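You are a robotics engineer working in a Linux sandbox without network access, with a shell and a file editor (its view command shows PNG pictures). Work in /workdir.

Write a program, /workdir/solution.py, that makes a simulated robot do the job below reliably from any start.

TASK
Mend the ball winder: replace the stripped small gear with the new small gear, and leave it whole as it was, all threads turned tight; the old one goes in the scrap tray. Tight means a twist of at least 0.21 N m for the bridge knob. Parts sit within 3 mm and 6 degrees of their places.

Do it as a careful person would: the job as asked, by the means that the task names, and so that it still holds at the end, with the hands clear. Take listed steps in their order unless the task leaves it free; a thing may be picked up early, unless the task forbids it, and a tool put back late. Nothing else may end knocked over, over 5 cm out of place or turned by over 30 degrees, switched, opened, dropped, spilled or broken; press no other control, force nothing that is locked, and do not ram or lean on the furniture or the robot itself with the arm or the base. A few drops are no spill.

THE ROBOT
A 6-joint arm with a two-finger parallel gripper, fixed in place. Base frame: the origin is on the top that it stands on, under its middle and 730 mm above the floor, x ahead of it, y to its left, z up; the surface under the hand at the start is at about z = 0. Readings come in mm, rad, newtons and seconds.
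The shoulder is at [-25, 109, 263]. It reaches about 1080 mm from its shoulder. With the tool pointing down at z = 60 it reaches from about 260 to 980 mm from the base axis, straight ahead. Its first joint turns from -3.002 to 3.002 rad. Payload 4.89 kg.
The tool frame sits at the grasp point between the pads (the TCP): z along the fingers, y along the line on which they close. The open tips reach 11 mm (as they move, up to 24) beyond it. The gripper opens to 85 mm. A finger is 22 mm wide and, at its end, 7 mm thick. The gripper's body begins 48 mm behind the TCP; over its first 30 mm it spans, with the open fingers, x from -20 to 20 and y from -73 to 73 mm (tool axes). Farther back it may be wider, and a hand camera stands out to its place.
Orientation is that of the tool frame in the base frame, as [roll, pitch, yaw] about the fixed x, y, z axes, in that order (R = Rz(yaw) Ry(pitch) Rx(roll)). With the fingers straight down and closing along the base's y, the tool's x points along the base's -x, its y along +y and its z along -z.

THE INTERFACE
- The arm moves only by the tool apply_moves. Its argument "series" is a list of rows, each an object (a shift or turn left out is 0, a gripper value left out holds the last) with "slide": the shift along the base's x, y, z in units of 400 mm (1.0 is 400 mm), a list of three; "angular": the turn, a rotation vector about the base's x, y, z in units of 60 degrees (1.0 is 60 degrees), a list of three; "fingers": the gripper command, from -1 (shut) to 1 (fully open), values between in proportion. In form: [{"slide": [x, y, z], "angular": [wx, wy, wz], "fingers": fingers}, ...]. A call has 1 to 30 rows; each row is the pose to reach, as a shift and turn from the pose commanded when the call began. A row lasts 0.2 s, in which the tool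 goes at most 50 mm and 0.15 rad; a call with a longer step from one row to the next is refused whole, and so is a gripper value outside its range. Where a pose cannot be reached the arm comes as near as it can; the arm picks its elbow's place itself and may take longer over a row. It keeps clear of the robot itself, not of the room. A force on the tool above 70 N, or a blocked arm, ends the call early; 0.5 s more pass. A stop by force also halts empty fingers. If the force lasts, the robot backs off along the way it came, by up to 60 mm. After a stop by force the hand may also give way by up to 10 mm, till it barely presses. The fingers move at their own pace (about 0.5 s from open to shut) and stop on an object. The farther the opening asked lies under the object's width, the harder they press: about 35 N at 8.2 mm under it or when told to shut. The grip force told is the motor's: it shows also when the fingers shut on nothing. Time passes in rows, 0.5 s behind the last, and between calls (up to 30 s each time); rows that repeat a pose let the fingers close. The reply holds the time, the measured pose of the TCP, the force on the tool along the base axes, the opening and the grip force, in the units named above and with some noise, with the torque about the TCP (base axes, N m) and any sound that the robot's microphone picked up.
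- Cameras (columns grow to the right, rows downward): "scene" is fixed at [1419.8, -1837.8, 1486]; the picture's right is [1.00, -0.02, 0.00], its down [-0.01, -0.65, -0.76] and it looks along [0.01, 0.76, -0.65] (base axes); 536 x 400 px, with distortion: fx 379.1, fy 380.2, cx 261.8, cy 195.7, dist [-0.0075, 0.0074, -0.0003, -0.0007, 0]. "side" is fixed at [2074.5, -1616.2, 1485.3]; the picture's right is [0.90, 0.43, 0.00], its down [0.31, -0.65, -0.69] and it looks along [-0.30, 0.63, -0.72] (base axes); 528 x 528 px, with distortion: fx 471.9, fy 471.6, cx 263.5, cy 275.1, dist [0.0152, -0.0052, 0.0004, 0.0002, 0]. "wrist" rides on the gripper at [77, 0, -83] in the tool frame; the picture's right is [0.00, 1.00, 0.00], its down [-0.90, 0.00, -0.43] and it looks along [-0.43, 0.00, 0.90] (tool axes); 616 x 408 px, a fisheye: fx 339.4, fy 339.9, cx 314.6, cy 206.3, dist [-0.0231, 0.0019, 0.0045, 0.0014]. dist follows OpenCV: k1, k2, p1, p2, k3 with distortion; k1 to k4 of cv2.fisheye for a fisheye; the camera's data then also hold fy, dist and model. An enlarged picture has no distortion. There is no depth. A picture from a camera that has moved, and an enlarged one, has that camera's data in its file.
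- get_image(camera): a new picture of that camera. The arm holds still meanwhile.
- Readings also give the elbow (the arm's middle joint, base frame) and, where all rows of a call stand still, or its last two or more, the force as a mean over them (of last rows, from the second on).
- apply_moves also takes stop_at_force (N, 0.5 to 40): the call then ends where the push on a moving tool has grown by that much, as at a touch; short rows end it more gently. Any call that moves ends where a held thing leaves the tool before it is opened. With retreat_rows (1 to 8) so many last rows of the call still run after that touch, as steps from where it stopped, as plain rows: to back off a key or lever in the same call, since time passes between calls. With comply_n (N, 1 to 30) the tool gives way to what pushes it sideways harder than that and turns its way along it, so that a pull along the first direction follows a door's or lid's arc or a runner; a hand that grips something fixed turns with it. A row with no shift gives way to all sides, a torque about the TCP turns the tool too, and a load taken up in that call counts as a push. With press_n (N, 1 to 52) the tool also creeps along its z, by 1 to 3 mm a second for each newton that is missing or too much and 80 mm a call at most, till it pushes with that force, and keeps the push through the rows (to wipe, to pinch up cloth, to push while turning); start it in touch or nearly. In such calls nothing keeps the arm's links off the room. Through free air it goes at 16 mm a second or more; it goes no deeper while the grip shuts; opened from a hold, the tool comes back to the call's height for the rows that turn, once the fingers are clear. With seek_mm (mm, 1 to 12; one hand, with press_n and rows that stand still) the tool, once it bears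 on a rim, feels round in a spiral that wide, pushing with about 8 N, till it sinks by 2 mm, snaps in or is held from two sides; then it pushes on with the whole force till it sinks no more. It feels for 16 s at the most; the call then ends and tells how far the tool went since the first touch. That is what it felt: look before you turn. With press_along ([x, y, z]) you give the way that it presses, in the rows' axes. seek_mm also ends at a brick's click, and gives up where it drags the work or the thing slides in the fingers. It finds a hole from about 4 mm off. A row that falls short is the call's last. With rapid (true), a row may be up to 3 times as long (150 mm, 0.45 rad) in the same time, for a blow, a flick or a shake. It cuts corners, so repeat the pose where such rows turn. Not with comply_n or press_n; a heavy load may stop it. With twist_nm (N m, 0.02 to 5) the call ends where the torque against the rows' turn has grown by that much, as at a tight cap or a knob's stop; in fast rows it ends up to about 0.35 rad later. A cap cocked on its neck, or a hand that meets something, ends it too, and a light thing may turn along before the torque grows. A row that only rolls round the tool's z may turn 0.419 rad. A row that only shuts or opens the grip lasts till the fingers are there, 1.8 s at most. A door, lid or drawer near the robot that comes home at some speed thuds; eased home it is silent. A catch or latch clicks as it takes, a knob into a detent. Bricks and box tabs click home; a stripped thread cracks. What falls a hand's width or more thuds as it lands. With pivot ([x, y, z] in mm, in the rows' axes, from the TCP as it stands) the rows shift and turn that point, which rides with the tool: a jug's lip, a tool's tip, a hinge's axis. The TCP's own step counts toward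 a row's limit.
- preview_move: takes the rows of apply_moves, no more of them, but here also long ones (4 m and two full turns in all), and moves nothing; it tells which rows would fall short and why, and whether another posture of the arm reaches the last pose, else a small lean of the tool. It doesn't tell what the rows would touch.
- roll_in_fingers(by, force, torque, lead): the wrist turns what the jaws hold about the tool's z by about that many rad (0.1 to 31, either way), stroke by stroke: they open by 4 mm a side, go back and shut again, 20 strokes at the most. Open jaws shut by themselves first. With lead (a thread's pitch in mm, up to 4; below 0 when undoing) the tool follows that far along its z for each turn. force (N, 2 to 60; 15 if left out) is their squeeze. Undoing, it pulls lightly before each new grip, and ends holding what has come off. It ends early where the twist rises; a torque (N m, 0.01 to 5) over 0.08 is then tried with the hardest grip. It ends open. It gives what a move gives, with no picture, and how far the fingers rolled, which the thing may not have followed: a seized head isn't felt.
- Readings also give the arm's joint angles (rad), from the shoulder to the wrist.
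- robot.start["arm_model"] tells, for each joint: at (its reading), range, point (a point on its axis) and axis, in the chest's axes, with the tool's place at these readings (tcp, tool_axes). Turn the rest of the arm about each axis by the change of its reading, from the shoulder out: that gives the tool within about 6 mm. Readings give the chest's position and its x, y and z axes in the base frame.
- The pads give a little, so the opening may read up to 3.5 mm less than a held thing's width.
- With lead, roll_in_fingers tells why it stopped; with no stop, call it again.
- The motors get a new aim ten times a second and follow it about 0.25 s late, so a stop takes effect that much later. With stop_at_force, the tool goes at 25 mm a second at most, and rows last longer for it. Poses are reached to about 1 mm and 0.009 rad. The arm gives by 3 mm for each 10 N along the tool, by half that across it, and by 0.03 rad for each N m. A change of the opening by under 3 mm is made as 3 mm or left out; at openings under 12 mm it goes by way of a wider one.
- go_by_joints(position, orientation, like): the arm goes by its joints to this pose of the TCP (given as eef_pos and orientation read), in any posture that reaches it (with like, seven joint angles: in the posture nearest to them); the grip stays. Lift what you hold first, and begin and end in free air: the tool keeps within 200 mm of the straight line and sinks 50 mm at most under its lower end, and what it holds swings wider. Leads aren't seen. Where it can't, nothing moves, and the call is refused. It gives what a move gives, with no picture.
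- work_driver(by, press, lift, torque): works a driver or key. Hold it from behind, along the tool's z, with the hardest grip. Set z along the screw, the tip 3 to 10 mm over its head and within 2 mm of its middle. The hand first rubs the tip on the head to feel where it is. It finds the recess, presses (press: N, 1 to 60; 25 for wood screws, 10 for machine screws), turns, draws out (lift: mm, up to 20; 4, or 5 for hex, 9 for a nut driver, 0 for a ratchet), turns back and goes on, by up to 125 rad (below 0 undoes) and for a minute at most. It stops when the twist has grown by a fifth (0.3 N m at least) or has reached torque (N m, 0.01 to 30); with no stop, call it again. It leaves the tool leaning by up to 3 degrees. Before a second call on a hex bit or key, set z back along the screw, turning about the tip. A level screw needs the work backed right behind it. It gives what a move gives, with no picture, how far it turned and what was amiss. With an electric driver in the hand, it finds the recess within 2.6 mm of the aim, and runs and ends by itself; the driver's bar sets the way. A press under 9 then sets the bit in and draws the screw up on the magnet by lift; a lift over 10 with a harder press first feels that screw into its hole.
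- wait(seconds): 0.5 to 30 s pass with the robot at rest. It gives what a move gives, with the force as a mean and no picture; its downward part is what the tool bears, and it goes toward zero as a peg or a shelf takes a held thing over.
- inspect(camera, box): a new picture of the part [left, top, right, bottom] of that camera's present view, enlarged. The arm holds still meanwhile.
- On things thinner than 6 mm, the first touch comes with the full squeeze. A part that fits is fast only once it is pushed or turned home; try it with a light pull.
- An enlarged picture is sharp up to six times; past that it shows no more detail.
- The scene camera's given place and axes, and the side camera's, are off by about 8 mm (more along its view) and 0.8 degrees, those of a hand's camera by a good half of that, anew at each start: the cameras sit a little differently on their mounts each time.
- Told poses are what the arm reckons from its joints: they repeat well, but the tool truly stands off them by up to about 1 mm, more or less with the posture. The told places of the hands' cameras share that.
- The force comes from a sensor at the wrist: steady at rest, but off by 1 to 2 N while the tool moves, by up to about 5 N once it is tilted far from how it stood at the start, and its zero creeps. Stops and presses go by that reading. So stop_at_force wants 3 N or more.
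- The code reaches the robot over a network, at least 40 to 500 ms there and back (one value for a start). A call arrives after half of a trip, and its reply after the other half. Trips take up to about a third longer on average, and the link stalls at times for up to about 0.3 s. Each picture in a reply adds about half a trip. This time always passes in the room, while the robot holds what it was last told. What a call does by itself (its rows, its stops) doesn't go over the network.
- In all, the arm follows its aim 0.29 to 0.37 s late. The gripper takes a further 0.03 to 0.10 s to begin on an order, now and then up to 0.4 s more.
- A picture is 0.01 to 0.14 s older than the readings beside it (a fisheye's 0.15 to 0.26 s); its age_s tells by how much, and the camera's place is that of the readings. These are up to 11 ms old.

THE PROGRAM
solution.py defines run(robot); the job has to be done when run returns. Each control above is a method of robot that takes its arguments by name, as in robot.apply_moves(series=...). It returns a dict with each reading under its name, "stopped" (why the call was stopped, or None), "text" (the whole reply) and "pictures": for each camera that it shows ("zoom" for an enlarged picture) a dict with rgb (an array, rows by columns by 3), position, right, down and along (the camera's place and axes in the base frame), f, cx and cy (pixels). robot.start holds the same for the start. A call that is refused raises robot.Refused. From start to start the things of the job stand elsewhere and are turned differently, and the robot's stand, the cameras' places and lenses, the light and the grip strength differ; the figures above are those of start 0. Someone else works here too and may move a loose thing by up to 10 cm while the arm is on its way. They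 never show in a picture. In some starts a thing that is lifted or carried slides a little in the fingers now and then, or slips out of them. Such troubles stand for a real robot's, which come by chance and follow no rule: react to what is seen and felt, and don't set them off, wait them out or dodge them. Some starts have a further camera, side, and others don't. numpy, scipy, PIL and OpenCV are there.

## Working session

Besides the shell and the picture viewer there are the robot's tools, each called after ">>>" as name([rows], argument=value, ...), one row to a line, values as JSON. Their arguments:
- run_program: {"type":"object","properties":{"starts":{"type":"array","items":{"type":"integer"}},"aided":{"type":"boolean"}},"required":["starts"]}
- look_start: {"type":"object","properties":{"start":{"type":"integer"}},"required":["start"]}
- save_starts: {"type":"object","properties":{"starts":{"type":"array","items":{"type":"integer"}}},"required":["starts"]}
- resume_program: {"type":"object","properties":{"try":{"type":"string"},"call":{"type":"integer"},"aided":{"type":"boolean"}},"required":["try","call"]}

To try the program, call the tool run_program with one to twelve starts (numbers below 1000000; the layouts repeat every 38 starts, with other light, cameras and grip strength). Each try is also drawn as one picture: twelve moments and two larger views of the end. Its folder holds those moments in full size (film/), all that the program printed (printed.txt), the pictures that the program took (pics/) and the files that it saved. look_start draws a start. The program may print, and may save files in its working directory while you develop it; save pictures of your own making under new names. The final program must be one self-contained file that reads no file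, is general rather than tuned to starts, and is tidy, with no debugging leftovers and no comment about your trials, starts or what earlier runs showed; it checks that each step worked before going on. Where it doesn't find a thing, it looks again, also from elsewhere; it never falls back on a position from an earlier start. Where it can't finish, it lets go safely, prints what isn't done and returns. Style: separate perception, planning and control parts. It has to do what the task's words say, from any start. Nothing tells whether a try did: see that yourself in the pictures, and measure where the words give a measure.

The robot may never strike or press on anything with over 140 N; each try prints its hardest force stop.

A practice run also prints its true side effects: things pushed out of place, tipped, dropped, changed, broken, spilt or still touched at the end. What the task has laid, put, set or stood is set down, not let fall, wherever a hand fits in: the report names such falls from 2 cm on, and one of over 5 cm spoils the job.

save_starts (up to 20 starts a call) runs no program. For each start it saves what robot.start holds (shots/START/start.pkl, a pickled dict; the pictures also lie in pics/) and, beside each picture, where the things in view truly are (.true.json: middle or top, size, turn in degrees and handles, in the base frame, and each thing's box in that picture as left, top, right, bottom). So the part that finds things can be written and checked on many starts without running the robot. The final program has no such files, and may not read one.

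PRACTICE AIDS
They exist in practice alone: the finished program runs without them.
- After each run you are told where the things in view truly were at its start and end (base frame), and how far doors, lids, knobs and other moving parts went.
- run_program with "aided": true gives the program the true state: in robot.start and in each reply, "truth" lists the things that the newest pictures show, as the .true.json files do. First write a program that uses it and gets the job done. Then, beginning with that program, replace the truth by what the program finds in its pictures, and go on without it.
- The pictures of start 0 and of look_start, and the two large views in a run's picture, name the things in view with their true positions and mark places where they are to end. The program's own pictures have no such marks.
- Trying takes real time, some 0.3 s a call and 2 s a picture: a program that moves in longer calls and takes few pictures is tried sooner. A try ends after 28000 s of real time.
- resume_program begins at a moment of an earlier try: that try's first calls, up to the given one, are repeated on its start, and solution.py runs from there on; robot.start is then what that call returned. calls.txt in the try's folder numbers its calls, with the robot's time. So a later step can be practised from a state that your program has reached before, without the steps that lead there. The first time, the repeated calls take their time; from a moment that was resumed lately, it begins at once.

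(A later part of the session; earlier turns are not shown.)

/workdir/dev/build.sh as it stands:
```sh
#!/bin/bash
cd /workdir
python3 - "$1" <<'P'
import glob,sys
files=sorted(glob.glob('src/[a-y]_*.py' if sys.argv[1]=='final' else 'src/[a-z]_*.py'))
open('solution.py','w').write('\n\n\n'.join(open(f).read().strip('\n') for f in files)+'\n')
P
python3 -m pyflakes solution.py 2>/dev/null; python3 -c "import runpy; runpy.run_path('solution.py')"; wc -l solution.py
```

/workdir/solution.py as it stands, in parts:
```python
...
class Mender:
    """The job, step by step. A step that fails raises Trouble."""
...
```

>>> run_program(starts=[225,226,227,228,229,230,231,232,233,234,235,236], aided=false)

```text
start 225: the program ran to its end; ended at 1504 s after 613 calls; force stops 0; side effects: none; picture: runs/044_start225/film.png
truly, at the start (base frame, mm): wooden gear middle [265.0, 525.0, 58.0], turned 90.0 degrees; new small gear middle [405.0, 209.0, 27.0], turned 77.0 degrees; gear bridge middle [265.0, 486.0, 61.0], turned 90.0 degrees; platter middle [265.0, 430.0, 75.0], turned 90.0 degrees; winding cone middle [265.0, 430.0, 122.0], turned 90.0 degrees; bridge knob middle [265.0, 362.0, 75.0], turned 90.0 degrees; bridge knob middle [265.0, 610.0, 75.0], turned 90.0 degrees; winder crank middle [288.0, 525.0, 95.0], turned 90.0 degrees; end cap middle [265.0, 430.0, 174.0], turned 90.0 degrees; stripped small gear middle [265.0, 430.0, 52.0], turned 90.0 degrees; winder scrap top [370.0, 770.0, 13.0], turned 90.0 degrees
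truly, at the end (base frame, mm): wooden gear middle [264.0, 523.0, 58.0], turned 89.0 degrees; new small gear middle [263.0, 428.0, 52.0], turned 73.0 degrees; gear bridge middle [264.0, 484.0, 61.0], turned 89.0 degrees; platter middle [263.0, 428.0, 75.0], turned 89.0 degrees; winding cone middle [263.0, 428.0, 122.0], turned 90.0 degrees; bridge knob middle [262.0, 360.0, 75.0], turned 105.0 degrees; bridge knob middle [265.0, 608.0, 75.0], turned 124.0 degrees; winder crank middle [287.0, 523.0, 95.0], turned 90.0 degrees; end cap middle [263.0, 428.0, 174.0], turned 90.0 degrees; stripped small gear middle [373.0, 771.0, 31.0], turned 50.0 degrees; winder scrap top [371.0, 770.0, 13.0], turned 90.0 degrees; ball winder base middle [263.0, 473.0, 93.0], turned 89.0 degrees; ball winder kit board middle [311.0, 480.0, 5.0], turned 90.0 degrees; ball winder leaflet middle [7.0, 480.0, 213.0], turned 90.0 degrees; scrap tray middle [371.0, 770.0, 23.0], turned 90.0 degrees
The winder is mended.

start 226: the program ran to its end; ended at 1351 s after 641 calls; force stops 0; side effects: none; picture: runs/044_start226/film.png
truly, at the start (base frame, mm): wooden gear middle [265.0, 525.0, 58.0], turned 90.0 degrees; new small gear middle [402.0, 194.0, 27.0], turned -137.0 degrees; gear bridge middle [265.0, 486.0, 61.0], turned 90.0 degrees; platter middle [265.0, 430.0, 75.0], turned 90.0 degrees; winding cone middle [265.0, 430.0, 122.0], turned 90.0 degrees; bridge knob middle [265.0, 362.0, 75.0], turned 90.0 degrees; bridge knob middle [265.0, 610.0, 75.0], turned 90.0 degrees; winder crank middle [288.0, 525.0, 95.0], turned 90.0 degrees; end cap middle [265.0, 430.0, 174.0], turned 90.0 degrees; stripped small gear middle [265.0, 430.0, 52.0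], turned 90.0 degrees; winder scrap top [370.0, 770.0, 13.0], turned 90.0 degrees; ball winder base middle [265.0, 475.0, 93.0], turned 90.0 degrees; ball winder leaflet middle [7.0, 480.0, 213.0], turned 90.0 degrees; ball winder kit board middle [310.0, 480.0, 5.0], turned 90.0 degrees
truly, at the end (base frame, mm): wooden gear middle [263.0, 523.0, 58.0], turned 89.0 degrees; new small gear middle [262.0, 428.0, 52.0], turned -140.0 degrees; gear bridge middle [263.0, 484.0, 61.0], turned 89.0 degrees; platter middle [263.0, 428.0, 75.0], turned 90.0 degrees; winding cone middle [262.0, 428.0, 122.0], turned 90.0 degrees; bridge knob middle [262.0, 360.0, 75.0], turned 124.0 degrees; bridge knob middle [264.0, 608.0, 75.0], turned 147.0 degrees; winder crank middle [286.0, 523.0, 95.0], turned 90.0 degrees; end cap middle [262.0, 428.0, 174.0], turned 90.0 degrees; stripped small gear middle [371.0, 771.0, 31.0], turned 76.0 degrees; winder scrap top [371.0, 770.0, 13.0], turned 90.0 degrees; ball winder base middle [263.0, 473.0, 93.0], turned 89.0 degrees; ball winder kit board middle [311.0, 480.0, 5.0], turned 90.0 degrees; ball winder leaflet middle [7.0, 480.0, 213.0], turned 90.0 degrees; scrap tray middle [371.0, 770.0, 23.0], turned 90.0 degrees
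The winder is mended.

start 227: the program ran to its end; ended at 1250 s after 614 calls; force stops 0; side effects: none; picture: runs/044_start227/film.png
truly, at the start (base frame, mm): wooden gear middle [265.0, 525.0, 58.0], turned 90.0 degrees; new small gear middle [275.0, 224.0, 27.0], turned -170.0 degrees; gear bridge middle [265.0, 486.0, 61.0], turned 90.0 degrees; platter middle [265.0, 430.0, 75.0], turned 90.0 degrees; winding cone middle [265.0, 430.0, 122.0], turned 90.0 degrees; bridge knob middle [265.0, 362.0, 75.0], turned 90.0 degrees; bridge knob middle [265.0, 610.0, 75.0], turned 90.0 degrees; winder crank middle [288.0, 525.0, 95.0], turned 90.0 degrees; end cap middle [265.0, 430.0, 174.0], turned 90.0 degrees; stripped small gear middle [265.0, 430.0, 52.0], turned 90.0 degrees; winder scrap top [370.0, 770.0, 13.0], turned 90.0 degrees
truly, at the end (base frame, mm): wooden gear middle [264.0, 524.0, 58.0], turned 90.0 degrees; new small gear middle [263.0, 429.0, 52.0], turned -173.0 degrees; gear bridge middle [264.0, 484.0, 61.0], turned 90.0 degrees; platter middle [263.0, 428.0, 75.0], turned 90.0 degrees; winding cone middle [263.0, 429.0, 122.0], turned 91.0 degrees; bridge knob middle [263.0, 361.0, 75.0], turned 92.0 degrees; bridge knob middle [264.0, 609.0, 75.0], turned 143.0 degrees; winder crank middle [287.0, 524.0, 95.0], turned 90.0 degrees; end cap middle [263.0, 429.0, 174.0], turned 90.0 degrees; stripped small gear middle [371.0, 770.0, 31.0], turned 50.0 degrees; winder scrap top [371.0, 770.0, 13.0], turned 90.0 degrees; ball winder base middle [263.0, 474.0, 93.0], turned 90.0 degrees; ball winder kit board middle [311.0, 480.0, 5.0], turned 90.0 degrees; ball winder leaflet middle [7.0, 480.0, 213.0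], turned 90.0 degrees; scrap tray middle [371.0, 770.0, 23.0], turned 90.0 degrees
The winder is mended.

start 228: the program ran to its end; ended at 1542 s after 684 calls; force stops 0; side effects: none; picture: runs/044_start228/film.png
truly, at the start (base frame, mm): wooden gear middle [264.0, 525.0, 58.0], turned 90.0 degrees; new small gear middle [452.0, 254.0, 27.0], turned -142.0 degrees; gear bridge middle [264.0, 486.0, 61.0], turned 90.0 degrees; platter middle [264.0, 430.0, 75.0], turned 90.0 degrees; winding cone middle [264.0, 430.0, 122.0], turned 90.0 degrees; bridge knob middle [264.0, 362.0, 75.0], turned 90.0 degrees; bridge knob middle [264.0, 610.0, 75.0], turned 90.0 degrees; winder crank middle [287.0, 525.0, 95.0], turned 90.0 degrees; end cap middle [264.0, 430.0, 174.0], turned 90.0 degrees; stripped small gear middle [264.0, 430.0, 52.0], turned 90.0 degrees; winder scrap top [369.0, 770.0, 13.0], turned 90.0 degrees
truly, at the end (base frame, mm): wooden gear middle [262.0, 525.0, 58.0], turned 90.0 degrees; new small gear middle [262.0, 430.0, 52.0], turned -139.0 degrees; gear bridge middle [262.0, 486.0, 61.0], turned 90.0 degrees; platter middle [262.0, 430.0, 75.0], turned 77.0 degrees; winding cone middle [262.0, 430.0, 122.0], turned 90.0 degrees; bridge knob middle [262.0, 362.0, 75.0], turned -171.0 degrees; bridge knob middle [263.0, 610.0, 75.0], turned -175.0 degrees; winder crank middle [285.0, 525.0, 95.0], turned 90.0 degrees; end cap middle [262.0, 430.0, 174.0], turned 89.0 degrees; stripped small gear middle [369.0, 771.0, 31.0], turned 50.0 degrees; winder scrap top [370.0, 770.0, 13.0], turned 90.0 degrees; ball winder base middle [262.0, 475.0, 93.0], turned 90.0 degrees; ball winder kit board middle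 [310.0, 480.0, 5.0], turned 90.0 degrees; ball winder leaflet middle [6.0, 480.0, 213.0], turned 90.0 degrees; scrap tray middle [370.0, 770.0, 23.0], turned 90.0 degrees
left bridge knob: it slipped from the fingers
platter: it slipped from the fingers
The winder is mended.

start 229: the program ran to its end; ended at 1394 s after 682 calls; force stops 0; side effects: none; picture: runs/044_start229/film.png
truly, at the start (base frame, mm): wooden gear middle [265.0, 525.0, 58.0], turned 90.0 degrees; new small gear middle [435.0, 164.0, 27.0], turned -21.0 degrees; gear bridge middle [265.0, 486.0, 61.0], turned 90.0 degrees; platter middle [265.0, 430.0, 75.0], turned 90.0 degrees; winding cone middle [265.0, 430.0, 122.0], turned 90.0 degrees; bridge knob middle [265.0, 362.0, 75.0], turned 90.0 degrees; bridge knob middle [265.0, 610.0, 75.0], turned 90.0 degrees; winder crank middle [288.0, 525.0, 95.0], turned 90.0 degrees; end cap middle [265.0, 430.0, 174.0], turned 90.0 degrees; stripped small gear middle [265.0, 430.0, 52.0], turned 90.0 degrees; winder scrap top [292.0, 706.0, 13.0], turned 94.0 degrees
truly, at the end (base frame, mm): wooden gear middle [264.0, 523.0, 58.0], turned 89.0 degrees; new small gear middle [263.0, 429.0, 52.0], turned -25.0 degrees; gear bridge middle [264.0, 484.0, 61.0], turned 89.0 degrees; platter middle [263.0, 428.0, 75.0], turned 89.0 degrees; winding cone middle [263.0, 428.0, 122.0], turned 89.0 degrees; bridge knob middle [262.0, 360.0, 75.0], turned 129.0 degrees; bridge knob middle [265.0, 608.0, 75.0], turned 97.0 degrees; winder crank middle [287.0, 523.0, 95.0], turned 90.0 degrees; end cap middle [263.0, 428.0, 174.0], turned 90.0 degrees; stripped small gear middle [293.0, 706.0, 31.0], turned 90.0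 degrees; winder scrap top [293.0, 706.0, 13.0], turned 94.0 degrees; ball winder base middle [264.0, 473.0, 93.0], turned 89.0 degrees; ball winder kit board middle [311.0, 480.0, 5.0], turned 90.0 degrees; scrap tray middle [293.0, 706.0, 23.0], turned 94.0 degrees; ball winder leaflet middle [7.0, 480.0, 213.0], turned 90.0 degrees
right bridge knob: it has to be set down and taken anew
right bridge knob: it slipped from the fingers
right bridge knob: it has to be set down and taken anew
The winder is mended.

start 230: the program ran to its end; ended at 1486 s after 637 calls; force stops 0; side effects: none; picture: runs/044_start230/film.png
truly, at the start (base frame, mm): wooden gear middle [214.0, 575.0, 58.0], turned 90.0 degrees; new small gear middle [383.0, 296.0, 27.0], turned -13.0 degrees; gear bridge middle [214.0, 536.0, 61.0], turned 90.0 degrees; platter middle [214.0, 480.0, 75.0], turned 90.0 degrees; winding cone middle [214.0, 480.0, 122.0], turned 90.0 degrees; bridge knob middle [214.0, 412.0, 75.0], turned 90.0 degrees; bridge knob middle [214.0, 660.0, 75.0], turned 90.0 degrees; winder crank middle [237.0, 575.0, 95.0], turned 90.0 degrees; end cap middle [214.0, 480.0, 174.0], turned 90.0 degrees; stripped small gear middle [214.0, 480.0, 52.0], turned 90.0 degrees; winder scrap top [319.0, 820.0, 13.0], turned 90.0 degrees
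truly, at the end (base frame, mm): wooden gear middle [213.0, 574.0, 58.0], turned 90.0 degrees; new small gear middle [213.0, 479.0, 52.0], turned -8.0 degrees; gear bridge middle [213.0, 535.0, 61.0], turned 90.0 degrees; platter middle [213.0, 479.0, 75.0], turned 88.0 degrees; winding cone middle [212.0, 479.0, 122.0], turned 90.0 degrees; bridge knob middle [213.0, 411.0, 75.0], turned 146.0 degrees; bridge knob middle [213.0, 659.0, 75.0], turned 130.0 degrees; winder crank middle [236.0, 575.0, 95.0], turned 90.0 degrees; end cap middle [213.0, 479.0, 174.0], turned 88.0 degrees; stripped small gear middle [319.0, 821.0, 31.0], turned 50.0 degrees; winder scrap top [320.0, 821.0, 13.0], turned 90.0 degrees; ball winder base middle [213.0, 524.0, 93.0], turned 90.0 degrees; ball winder kit board middle [260.0, 531.0, 5.0], turned 90.0 degrees; ball winder leaflet middle [-44.0, 530.0, 213.0], turned 90.0 degrees; scrap tray middle [320.0, 821.0, 23.0], turned 90.0 degrees
The winder is mended.

start 231: the program ran to its end; ended at 1281 s after 610 calls; force stops 0; side effects: none; picture: runs/044_start231/film.png
truly, at the start (base frame, mm): wooden gear middle [264.0, 525.0, 58.0], turned 90.0 degrees; new small gear middle [300.0, 223.0, 27.0], turned 84.0 degrees; gear bridge middle [264.0, 486.0, 61.0], turned 90.0 degrees; platter middle [264.0, 430.0, 75.0], turned 90.0 degrees; winding cone middle [264.0, 430.0, 122.0], turned 90.0 degrees; bridge knob middle [264.0, 610.0, 75.0], turned 90.0 degrees; winder crank middle [287.0, 525.0, 95.0], turned 90.0 degrees; stripped small gear middle [264.0, 430.0, 52.0], turned 90.0 degrees; winder scrap top [369.0, 770.0, 13.0], turned 90.0 degrees; ball winder leaflet middle [3.0, 480.0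, 213.0], turned 90.0 degrees
truly, at the end (base frame, mm): wooden gear middle [263.0, 523.0, 58.0], turned 90.0 degrees; new small gear middle [262.0, 428.0, 52.0], turned 90.0 degrees; gear bridge middle [263.0, 484.0, 61.0], turned 90.0 degrees; platter middle [262.0, 428.0, 75.0], turned 90.0 degrees; winding cone middle [262.0, 428.0, 122.0], turned 90.0 degrees; bridge knob middle [262.0, 360.0, 75.0], turned 113.0 degrees; bridge knob middle [264.0, 608.0, 75.0], turned 102.0 degrees; winder crank middle [286.0, 523.0, 95.0], turned 90.0 degrees; end cap middle [262.0, 428.0, 174.0], turned 89.0 degrees; stripped small gear middle [368.0, 770.0, 31.0], turned 50.0 degrees; winder scrap top [370.0, 770.0, 13.0], turned 90.0 degrees; ball winder base middle [263.0, 473.0, 93.0], turned 90.0 degrees; ball winder kit board middle [310.0, 480.0, 5.0], turned 90.0 degrees; ball winder leaflet middle [3.0, 480.0, 213.0], turned 90.0 degrees; scrap tray middle [370.0, 770.0, 23.0], turned 90.0 degrees
The winder is mended.

start 232: the program ran to its end; ended at 1386 s after 639 calls; force stops 0; side effects: none; picture: runs/044_start232/film.png
truly, at the start (base frame, mm): wooden gear middle [265.0, 525.0, 58.0], turned 90.0 degrees; new small gear middle [316.0, 166.0, 27.0], turned -80.0 degrees; gear bridge middle [265.0, 486.0, 61.0], turned 90.0 degrees; platter middle [265.0, 430.0, 75.0], turned 90.0 degrees; winding cone middle [265.0, 430.0, 122.0], turned 90.0 degrees; bridge knob middle [265.0, 362.0, 75.0], turned 90.0 degrees; bridge knob middle [265.0, 610.0, 75.0], turned 90.0 degrees; winder crank middle [288.0, 525.0, 95.0], turned 90.0 degrees; end cap middle [265.0, 430.0, 174.0], turned 90.0 degrees; stripped small gear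 middle [265.0, 430.0, 52.0], turned 90.0 degrees; winder scrap top [370.0, 770.0, 13.0], turned 90.0 degrees; ball winder leaflet middle [7.0, 480.0, 213.0], turned 90.0 degrees; ball winder base middle [265.0, 475.0, 93.0], turned 90.0 degrees; ball winder kit board middle [310.0, 480.0, 5.0], turned 90.0 degrees
truly, at the end (base frame, mm): wooden gear middle [264.0, 523.0, 58.0], turned 90.0 degrees; new small gear middle [264.0, 428.0, 52.0], turned -74.0 degrees; gear bridge middle [264.0, 484.0, 61.0], turned 90.0 degrees; platter middle [264.0, 428.0, 75.0], turned 90.0 degrees; winding cone middle [264.0, 428.0, 122.0], turned 90.0 degrees; bridge knob middle [264.0, 360.0, 75.0], turned 99.0 degrees; bridge knob middle [265.0, 608.0, 75.0], turned 123.0 degrees; winder crank middle [287.0, 523.0, 95.0], turned 90.0 degrees; end cap middle [264.0, 428.0, 174.0], turned 90.0 degrees; stripped small gear middle [371.0, 770.0, 31.0], turned 50.0 degrees; winder scrap top [370.0, 770.0, 13.0], turned 90.0 degrees; ball winder base middle [264.0, 473.0, 93.0], turned 90.0 degrees; ball winder kit board middle [310.0, 480.0, 5.0], turned 90.0 degrees; ball winder leaflet middle [7.0, 480.0, 213.0], turned 90.0 degrees; scrap tray middle [370.0, 770.0, 23.0], turned 90.0 degrees
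The winder is mended.

start 233: the program ran to its end; ended at 1519 s after 623 calls; force stops 0; side effects: none; picture: runs/044_start233/film.png
truly, at the start (base frame, mm): wooden gear middle [265.0, 575.0, 58.0], turned 90.0 degrees; new small gear middle [442.0, 335.0, 27.0], turned 58.0 degrees; gear bridge middle [265.0, 536.0, 61.0], turned 90.0 degrees; platter middle [265.0, 480.0, 75.0], turned 90.0 degrees; winding cone middle [265.0, 480.0, 122.0], turned 90.0 degrees; bridge knob middle [265.0, 412.0, 75.0], turned 90.0 degrees; bridge knob middle [265.0, 660.0, 75.0], turned 90.0 degrees; winder crank middle [288.0, 575.0, 95.0], turned 90.0 degrees; end cap middle [265.0, 480.0, 174.0], turned 90.0 degrees; stripped small gear middle [265.0, 480.0, 52.0], turned 90.0 degrees; winder scrap top [370.0, 820.0, 13.0], turned 90.0 degrees; ball winder leaflet middle [5.0, 529.0, 213.0], turned 89.0 degrees; ball winder base middle [265.0, 525.0, 93.0], turned 90.0 degrees
truly, at the end (base frame, mm): wooden gear middle [264.0, 575.0, 58.0], turned 89.0 degrees; new small gear middle [262.0, 480.0, 52.0], turned 57.0 degrees; gear bridge middle [263.0, 536.0, 61.0], turned 90.0 degrees; platter middle [263.0, 480.0, 75.0], turned 88.0 degrees; winding cone middle [262.0, 480.0, 122.0], turned 91.0 degrees; bridge knob middle [262.0, 412.0, 75.0], turned 123.0 degrees; bridge knob middle [264.0, 660.0, 75.0], turned 130.0 degrees; winder crank middle [287.0, 575.0, 95.0], turned 89.0 degrees; end cap middle [262.0, 480.0, 174.0], turned 87.0 degrees; stripped small gear middle [370.0, 821.0, 31.0], turned 50.0 degrees; winder scrap top [371.0, 821.0, 13.0], turned 90.0 degrees; ball winder base middle [263.0, 525.0, 93.0], turned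 89.0 degrees; ball winder kit board middle [311.0, 531.0, 5.0], turned 90.0 degrees; ball winder leaflet middle [5.0, 529.0, 213.0], turned 89.0 degrees; scrap tray middle [371.0, 821.0, 23.0], turned 90.0 degrees
The winder is mended.

start 234: the program ran to its end; ended at 1265 s after 604 calls; force stops 0; side effects: none; picture: runs/044_start234/film.png
truly, at the start (base frame, mm): wooden gear middle [265.0, 575.0, 58.0], turned 90.0 degrees; new small gear middle [341.0, 233.0, 27.0], turned -52.0 degrees; gear bridge middle [265.0, 536.0, 61.0], turned 90.0 degrees; platter middle [265.0, 480.0, 75.0], turned 90.0 degrees; winding cone middle [265.0, 480.0, 122.0], turned 90.0 degrees; bridge knob middle [265.0, 412.0, 75.0], turned 90.0 degrees; bridge knob middle [265.0, 660.0, 75.0], turned 90.0 degrees; winder crank middle [288.0, 575.0, 95.0], turned 90.0 degrees; end cap middle [265.0, 480.0, 174.0], turned 90.0 degrees; stripped small gear middle [265.0, 480.0, 52.0], turned 90.0 degrees; winder scrap top [370.0, 820.0, 13.0], turned 90.0 degrees; ball winder leaflet middle [9.0, 531.0, 213.0], turned 91.0 degrees; ball winder base middle [265.0, 525.0, 93.0], turned 90.0 degrees
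truly, at the end (base frame, mm): wooden gear middle [263.0, 574.0, 58.0], turned 90.0 degrees; new small gear middle [263.0, 479.0, 52.0], turned -58.0 degrees; gear bridge middle [263.0, 534.0, 61.0], turned 90.0 degrees; platter middle [263.0, 478.0, 75.0], turned 89.0 degrees; winding cone middle [263.0, 478.0, 122.0], turned 90.0 degrees; bridge knob middle [263.0, 411.0, 75.0], turned 110.0 degrees; bridge knob middle [264.0, 659.0, 75.0], turned 126.0 degrees; winder crank middle [286.0, 574.0, 95.0], turned 90.0 degrees; end cap middle [263.0, 479.0, 174.0], turned 91.0 degrees; stripped small gear middle [370.0, 819.0, 31.0], turned 50.0 degrees; winder scrap top [370.0, 820.0, 13.0], turned 90.0 degrees; ball winder base middle [263.0, 524.0, 93.0], turned 90.0 degrees; ball winder kit board middle [310.0, 530.0, 5.0], turned 90.0 degrees; ball winder leaflet middle [9.0, 531.0, 213.0], turned 91.0 degrees; scrap tray middle [370.0, 820.0, 23.0], turned 90.0 degrees
The winder is mended.

start 235: the program ran to its end; ended at 1330 s after 653 calls; force stops 0; side effects: none; picture: runs/044_start235/film.png
truly, at the start (base frame, mm): wooden gear middle [265.0, 475.0, 58.0], turned 90.0 degrees; new small gear middle [391.0, 114.0, 27.0], turned 60.0 degrees; gear bridge middle [265.0, 436.0, 61.0], turned 90.0 degrees; platter middle [265.0, 380.0, 75.0], turned 90.0 degrees; winding cone middle [265.0, 380.0, 122.0], turned 90.0 degrees; bridge knob middle [265.0, 312.0, 75.0], turned 90.0 degrees; bridge knob middle [265.0, 560.0, 75.0], turned 90.0 degrees; winder crank middle [288.0, 475.0, 95.0], turned 90.0 degrees; end cap middle [265.0, 380.0, 174.0], turned 90.0 degrees; stripped small gear middle [265.0, 380.0, 52.0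], turned 90.0 degrees; winder scrap top [370.0, 720.0, 13.0], turned 90.0 degrees; ball winder leaflet middle [7.0, 430.0, 213.0], turned 90.0 degrees; ball winder base middle [265.0, 425.0, 93.0], turned 90.0 degrees; ball winder kit board middle [310.0, 430.0, 5.0], turned 90.0 degrees; scrap tray middle [370.0, 720.0, 23.0], turned 90.0 degrees
truly, at the end (base frame, mm): wooden gear middle [263.0, 478.0, 58.0], turned 89.0 degrees; new small gear middle [261.0, 383.0, 52.0], turned 56.0 degrees; gear bridge middle [262.0, 440.0, 61.0], turned 89.0 degrees; platter middle [261.0, 384.0, 75.0], turned 57.0 degrees; winding cone middle [262.0, 384.0, 122.0], turned 90.0 degrees; bridge knob middle [260.0, 315.0, 75.0], turned -173.0 degrees; bridge knob middle [264.0, 563.0, 75.0], turned -133.0 degrees; winder crank middle [286.0, 478.0, 95.0], turned 90.0 degrees; end cap middle [261.0, 383.0, 174.0], turned 89.0 degrees; stripped small gear middle [370.0, 720.0, 31.0], turned 74.0 degrees; winder scrap top [370.0, 720.0, 13.0], turned 90.0 degrees; ball winder base middle [262.0, 428.0, 93.0], turned 89.0 degrees; ball winder kit board middle [310.0, 430.0, 5.0], turned 90.0 degrees; ball winder leaflet middle [7.0, 430.0, 213.0], turned 90.0 degrees; scrap tray middle [370.0, 720.0, 23.0], turned 90.0 degrees
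platter: it does not come off
The winder is mended.

start 236: the program ran to its end; ended at 1281 s after 645 calls; force stops 0; side effects: none; picture: runs/044_start236/film.png
truly, at the start (base frame, mm): wooden gear middle [264.0, 525.0, 58.0], turned 90.0 degrees; new small gear middle [423.0, 334.0, 27.0], turned 14.0 degrees; gear bridge middle [264.0, 486.0, 61.0], turned 90.0 degrees; platter middle [264.0, 430.0, 75.0], turned 90.0 degrees; winding cone middle [264.0, 430.0, 122.0], turned 90.0 degrees; bridge knob middle [264.0, 362.0, 75.0], turned 90.0 degrees; bridge knob middle [264.0, 610.0, 75.0], turned 90.0 degrees; winder crank middle [287.0, 525.0, 95.0], turned 90.0 degrees; end cap middle [264.0, 430.0, 174.0], turned 90.0 degrees; stripped small gear middle [264.0, 430.0, 52.0], turned 90.0 degrees; winder scrap top [369.0, 770.0, 13.0], turned 90.0 degrees; ball winder leaflet middle [6.0, 480.0, 213.0], turned 90.0 degrees; ball winder base middle [264.0, 475.0, 93.0], turned 90.0 degrees
truly, at the end (base frame, mm): wooden gear middle [263.0, 524.0, 58.0], turned 89.0 degrees; new small gear middle [263.0, 430.0, 52.0], turned 8.0 degrees; gear bridge middle [264.0, 486.0, 61.0], turned 90.0 degrees; platter middle [263.0, 430.0, 75.0], turned 76.0 degrees; winding cone middle [262.0, 429.0, 122.0], turned 89.0 degrees; bridge knob middle [262.0, 361.0, 75.0], turned 152.0 degrees; bridge knob middle [264.0, 609.0, 75.0], turned 137.0 degrees; winder crank middle [286.0, 524.0, 95.0], turned 90.0 degrees; end cap middle [262.0, 429.0, 174.0], turned 90.0 degrees; stripped small gear middle [368.0, 771.0, 31.0], turned 50.0 degrees; winder scrap top [369.0, 770.0, 13.0], turned 90.0 degrees; ball winder base middle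 [263.0, 474.0, 93.0], turned 90.0 degrees; ball winder kit board middle [309.0, 480.0, 5.0], turned 90.0 degrees; ball winder leaflet middle [6.0, 480.0, 213.0], turned 90.0 degrees; scrap tray middle [369.0, 770.0, 23.0], turned 90.0 degrees
The winder is mended.
```

View /workdir/runs/044_start235/film.png

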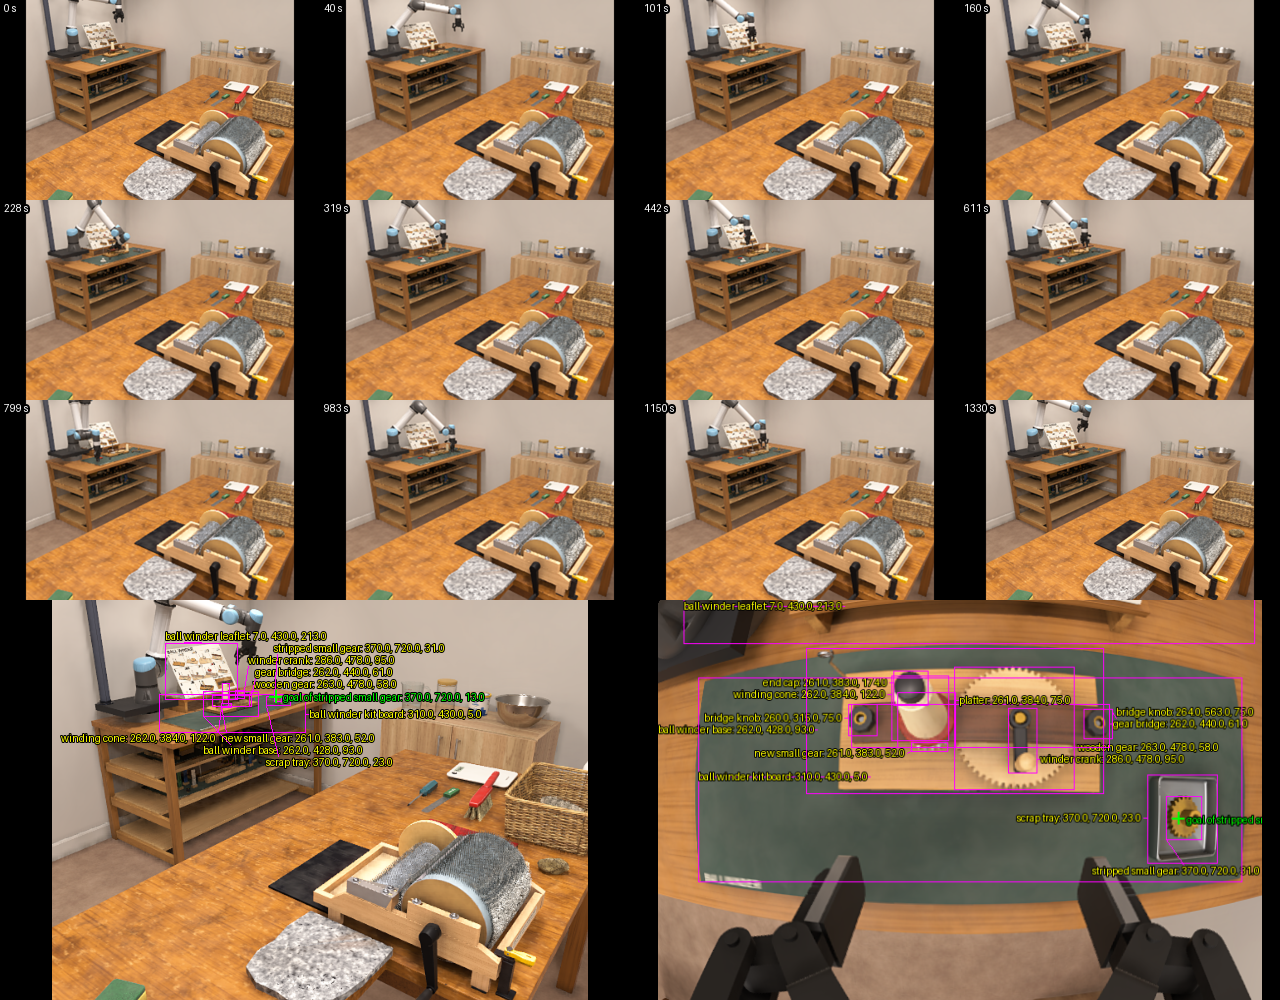

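```bash
cd /workdir && cp solution.py /tmp/final_v2.py && md5sum solution.py && sed -n 60,135p runs/044_start235/calls.txt | tr '\n' ';' | cut -c1-3000; echo; ls runs/044_start235/pics | grep png | head -70 | tr '\n' ' '
```

```text
b3fa441aae51d725778af17c52fd8c11  solution.py
60 128.9 s apply_moves;61 129.0 s get_image;62 130.6 s apply_moves;63 134.4 s apply_moves;64 134.6 s get_image;65 134.8 s inspect;66 136.3 s apply_moves;67 137.9 s apply_moves;68 143.7 s apply_moves;69 143.8 s get_image;70 144.1 s inspect;71 149.2 s apply_moves;72 151.7 s apply_moves;73 151.9 s get_image;74 152.1 s inspect;75 154.0 s apply_moves;76 155.8 s apply_moves;77 157.4 s apply_moves;78 159.8 s apply_moves;79 159.9 s get_image;80 163.1 s apply_moves;81 163.2 s get_image;82 164.8 s apply_moves;83 168.6 s apply_moves;84 168.7 s get_image;85 169.0 s inspect;86 170.5 s apply_moves;87 172.1 s apply_moves;88 174.0 s apply_moves;89 175.2 s apply_moves;90 176.5 s apply_moves;91 177.6 s apply_moves;92 179.4 s apply_moves;93 181.8 s apply_moves;94 184.3 s apply_moves;95 184.4 s get_image;96 189.0 s apply_moves;97 189.2 s get_image;98 189.4 s inspect;99 194.5 s apply_moves;100 194.7 s get_image;101 194.9 s inspect;102 198.2 s apply_moves;103 198.4 s get_image;104 198.6 s inspect;105 201.5 s apply_moves;106 201.6 s get_image;107 201.9 s inspect;108 211.9 s apply_moves;109 212.1 s get_image;110 215.6 s apply_moves;111 215.8 s get_image;112 219.1 s apply_moves;113 219.2 s get_image;114 221.1 s apply_moves;115 221.3 s get_image;116 222.8 s apply_moves;117 226.4 s apply_moves;118 226.6 s get_image;119 226.8 s inspect;120 228.3 s apply_moves;121 229.9 s apply_moves;122 236.1 s apply_moves;123 236.2 s get_image;124 236.4 s inspect;125 240.4 s apply_moves;126 245.0 s apply_moves;127 245.2 s get_image;128 245.4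 s inspect;129 247.3 s apply_moves;130 249.2 s apply_moves;131 250.8 s apply_moves;132 253.2 s apply_moves;133 253.3 s get_image;134 256.8 s apply_moves;135 257.0 s get_image;

000_scene.png 000_side.png 000_wrist.png 002_wrist.png 005_wrist.png 007_wrist.png 010_wrist.png 013_wrist.png 015_wrist.png 018_wrist.png 021_wrist.png 022_zoom.png 025_wrist.png 026_zoom.png 028_wrist.png 029_zoom.png 032_wrist.png 033_zoom.png 036_wrist.png 037_zoom.png 040_wrist.png 041_zoom.png 043_wrist.png 044_zoom.png 047_wrist.png 048_zoom.png 051_wrist.png 055_wrist.png 056_zoom.png 062_wrist.png 063_zoom.png 067_wrist.png 068_zoom.png 074_wrist.png 077_wrist.png 080_wrist.png 081_zoom.png 087_wrist.png 088_zoom.png 092_wrist.png 093_zoom.png 099_wrist.png 101_wrist.png 105_wrist.png 106_zoom.png 117_wrist.png 120_wrist.png 121_zoom.png 123_wrist.png 124_zoom.png 126_wrist.png 127_zoom.png 130_wrist.png 131_zoom.png 133_wrist.png 136_wrist.png 138_wrist.png 140_wrist.png 143_wrist.png 144_zoom.png 149_wrist.png 150_zoom.png 154_wrist.png 155_zoom.png 161_wrist.png 163_wrist.png 166_wrist.png 167_zoom.png 173_wrist.png 174_zoom.png 
```

```bash
cd /workdir && rm -rf runs/044_start2{2,30,31,32,33,34,36}*/pics; dev/build.sh && cat >> solution.py <<'E'
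_steps = Mender.steps
Mender.steps = lambda m: _steps(m)[:4]
E
```

```text
1976 solution.py
```

>>> run_program(starts=[235], aided=true)

```text
start 235: the program ran to its end; ended at 205 s after 101 calls; force stops 0; side effects: none; picture: runs/045_start235/film.png
truly, at the start (base frame, mm): wooden gear middle [265.0, 475.0, 58.0], turned 90.0 degrees; new small gear middle [391.0, 114.0, 27.0], turned 60.0 degrees; gear bridge middle [265.0, 436.0, 61.0], turned 90.0 degrees; platter middle [265.0, 380.0, 75.0], turned 90.0 degrees; winding cone middle [265.0, 380.0, 122.0], turned 90.0 degrees; bridge knob middle [265.0, 312.0, 75.0], turned 90.0 degrees; bridge knob middle [265.0, 560.0, 75.0], turned 90.0 degrees; winder crank middle [288.0, 475.0, 95.0], turned 90.0 degrees; end cap middle [265.0, 380.0, 174.0], turned 90.0 degrees; stripped small gear middle [265.0, 380.0, 52.0], turned 90.0 degrees; winder scrap top [370.0, 720.0, 13.0], turned 90.0 degrees; ball winder leaflet middle [7.0, 430.0, 213.0], turned 90.0 degrees; ball winder base middle [265.0, 425.0, 93.0], turned 90.0 degrees; ball winder kit board middle [310.0, 430.0, 5.0], turned 90.0 degrees; scrap tray middle [370.0, 720.0, 23.0], turned 90.0 degrees
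truly, at the end (base frame, mm): wooden gear middle [265.0, 475.0, 58.0], turned 90.0 degrees; new small gear middle [391.0, 114.0, 27.0], turned 60.0 degrees; gear bridge middle [265.0, 436.0, 61.0], turned 90.0 degrees; platter middle [260.0, 187.0, 14.0], turned 88.0 degrees; winding cone middle [248.0, 643.0, 51.0], turned 90.0 degrees; bridge knob middle [265.0, 312.0, 75.0], turned 90.0 degrees; bridge knob middle [265.0, 560.0, 75.0], turned 90.0 degrees; winder crank middle [288.0, 475.0, 95.0], turned 90.0 degrees; end cap middle [380.0, 223.0, 17.0], turned 90.0 degrees; stripped small gear middle [265.0, 380.0, 52.0], turned 90.0 degrees; winder scrap top [370.0, 720.0, 13.0], turned 90.0 degrees; ball winder base middle [265.0, 425.0, 93.0], turned 90.0 degrees; ball winder kit board middle [310.0, 430.0, 5.0], turned 90.0 degrees; ball winder leaflet middle [7.0, 430.0, 213.0], turned 90.0 degrees; scrap tray middle [370.0, 720.0, 23.0], turned 90.0 degrees
The winder is mended.
```

```bash
cd /workdir && d=$(ls -d runs/*_start235 | tail -1); grep -n "calibrate" $d/log.txt | cut -c1-220; awk '/TAKE platter/{p=1} p' $d/log.txt | head -50 | cut -c1-240
```

```text
9:[14 29s]   calibrate 6 0.85 [-0.5 -0.5 -3.8 -0.6 -0.4 -0.4] at [264.8 425.9  92.5] err [-0.2  0.9 -0.5] yaw 90.0/90.0 lean 0.0/0
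[79 166s] TAKE platter 
[79 166s]   grasp platter [273.3 381.   92. ] [ 0. 55.] w 58 rest lean 0 usual
[80 169s]     . apply 10  p [322.5 380.5 126.3] o [-1 55] f [ 0.9 -2.8 -2.2] tz -0.2 w 72.0 0.1   
[81 169s]   sight v_0081 winder 0.85 moved [ 0.2  0.1 -0. ] at [264.7 426.1  92.7] err [-0.3  1.1 -0.3] yaw 90.1/90.0 lean 0.0/0
[81 169s]   onpost v_0081 platter 0.93 [ 0.5  0.  -0.1  0.   0.   0. ] at [264.8 381.6  75.1] err [-0.2  0.6  0.1] yaw 90.1/90.0 lean 0.0/0
[82 170s]     . apply 3  p [322.7 382.  126.3] o [ 0 55] f [ 1.1 -2.5 -1.8] tz -0.22 w 72.0 0.0   
[83 174s]     . apply 15 {'stop_at_force': 6.0} p [273.7 382.   91.4] o [ 0 55] f [ 1.3 -2.  -2. ] tz -0.17 w 72.0 0.2   
[85 174s]   sight v_0085 platter 0.96 moved [0.  0.6 0. ] at [264.8 382.2  75.1] err [-0.2  1.2  0.1] yaw 90.1/90.0 lean 0.0/0
[86 176s]     . apply 3 {'stop_at_force': 6.0} p [273.5 382.   92.7] o [ 0 55] f [ 1.5 -1.9 -1.9] tz -0.2 w 72.0 0.0   
[87 178s]     . apply 3  p [273.5 381.1  92.6] o [ 0 55] f [ 2.2 -4.6 -1.4] tz -0.17 w 58.0 41.5   
[88 184s]     . apply 27 {'stop_at_force': 12} p [273.2 382.  212.8] o [ 0 55] f [ 1.3 -2.2 -2.4] tz -0.26 w 58.0 41.5   
[90 184s]   inhand v_0090 platter 0.97 slid [-0.3  0.9 -0.1 -0.2  0.2  0. ] at [264.7 383.2 195.1] err [-0.3  1.2  0.1] yaw 89.8/88.0 lean 0.6/1
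[90 184s] PARK platter
[90 184s]   spot platter [260.  188.    9.3] lean 1 hand [ 0.1 54. ]
[91 189s]     . apply 11  p [268.2 186.4 131.9] o [ 0 54] f [ 1.3 -2.8 -2.7] tz -0.26 w 58.0 41.5   
[92 193s]     . apply 19 {'stop_at_force': 6.0} p [268.2 186.9  50.1] o [ 0 54] f [ 1.6 -2.3 -2. ] tz -0.25 w 58.0 41.4   
[94 193s]   inhand v_0094 platter 0.95 slid [ 0.3 -0.   0.1 -0.2 -0.  -0. ] at [259.7 188.1  32.5] err [-0.3  1.1 -0.5] yaw 89.9/88.0 lean 0.7/1
[95 195s]     . apply 5 {'stop_at_force': 6.0} p [268.6 187.1  37.1] o [ 0 54] f [ 1.2 -2.2 -1.9] tz -0.21 w 58.0 42.0   
[96 197s]     . apply 15 {'stop_at_force': 4} p [269.  187.4  32.2] o [ 0 54] f [ 1.6 -2.  -1.5] tz -0.18 w 58.0 41.7  stopped in row 6: the force on the tool changed by as much as was asked; the commanded pos 
[97 199s]     . apply 3  p [269.  187.5  32.2] o [ 0 54] f [ 1.3 -2.2 -1.7] tz -0.24 w 71.5 0.0   
[98 201s]     . apply 8  p [317.7 187.2  67.8] o [ 0 54] f [ 1.1 -2.3 -1.9] tz -0.25 w 71.5 0.1   
[99 201s]   sight v_0099 platter 0.95 moved [-0.1 -0.  -0.1] at [259.9 188.   13.9] err [-0.1  1.  -0.1] yaw 90.1/88.0 lean 0.0/0
[99 201s] WITHDRAW 
[100 205s]     . apply 12  p [378.8 426.2 293. ] o [ 0 25] f [ 0.6 -0.5 -0. ] tz -0.07 w 85.2 0.1   
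[101 205s] cpu 45.740699389
```

```bash
cd /workdir && dev/build.sh final && md5sum solution.py /tmp/final_v2.py && rm -rf runs/*/pics runs/045*/*.pk
```

```text
1890 solution.py
b3fa441aae51d725778af17c52fd8c11  solution.py
b3fa441aae51d725778af17c52fd8c11  /tmp/final_v2.py
```

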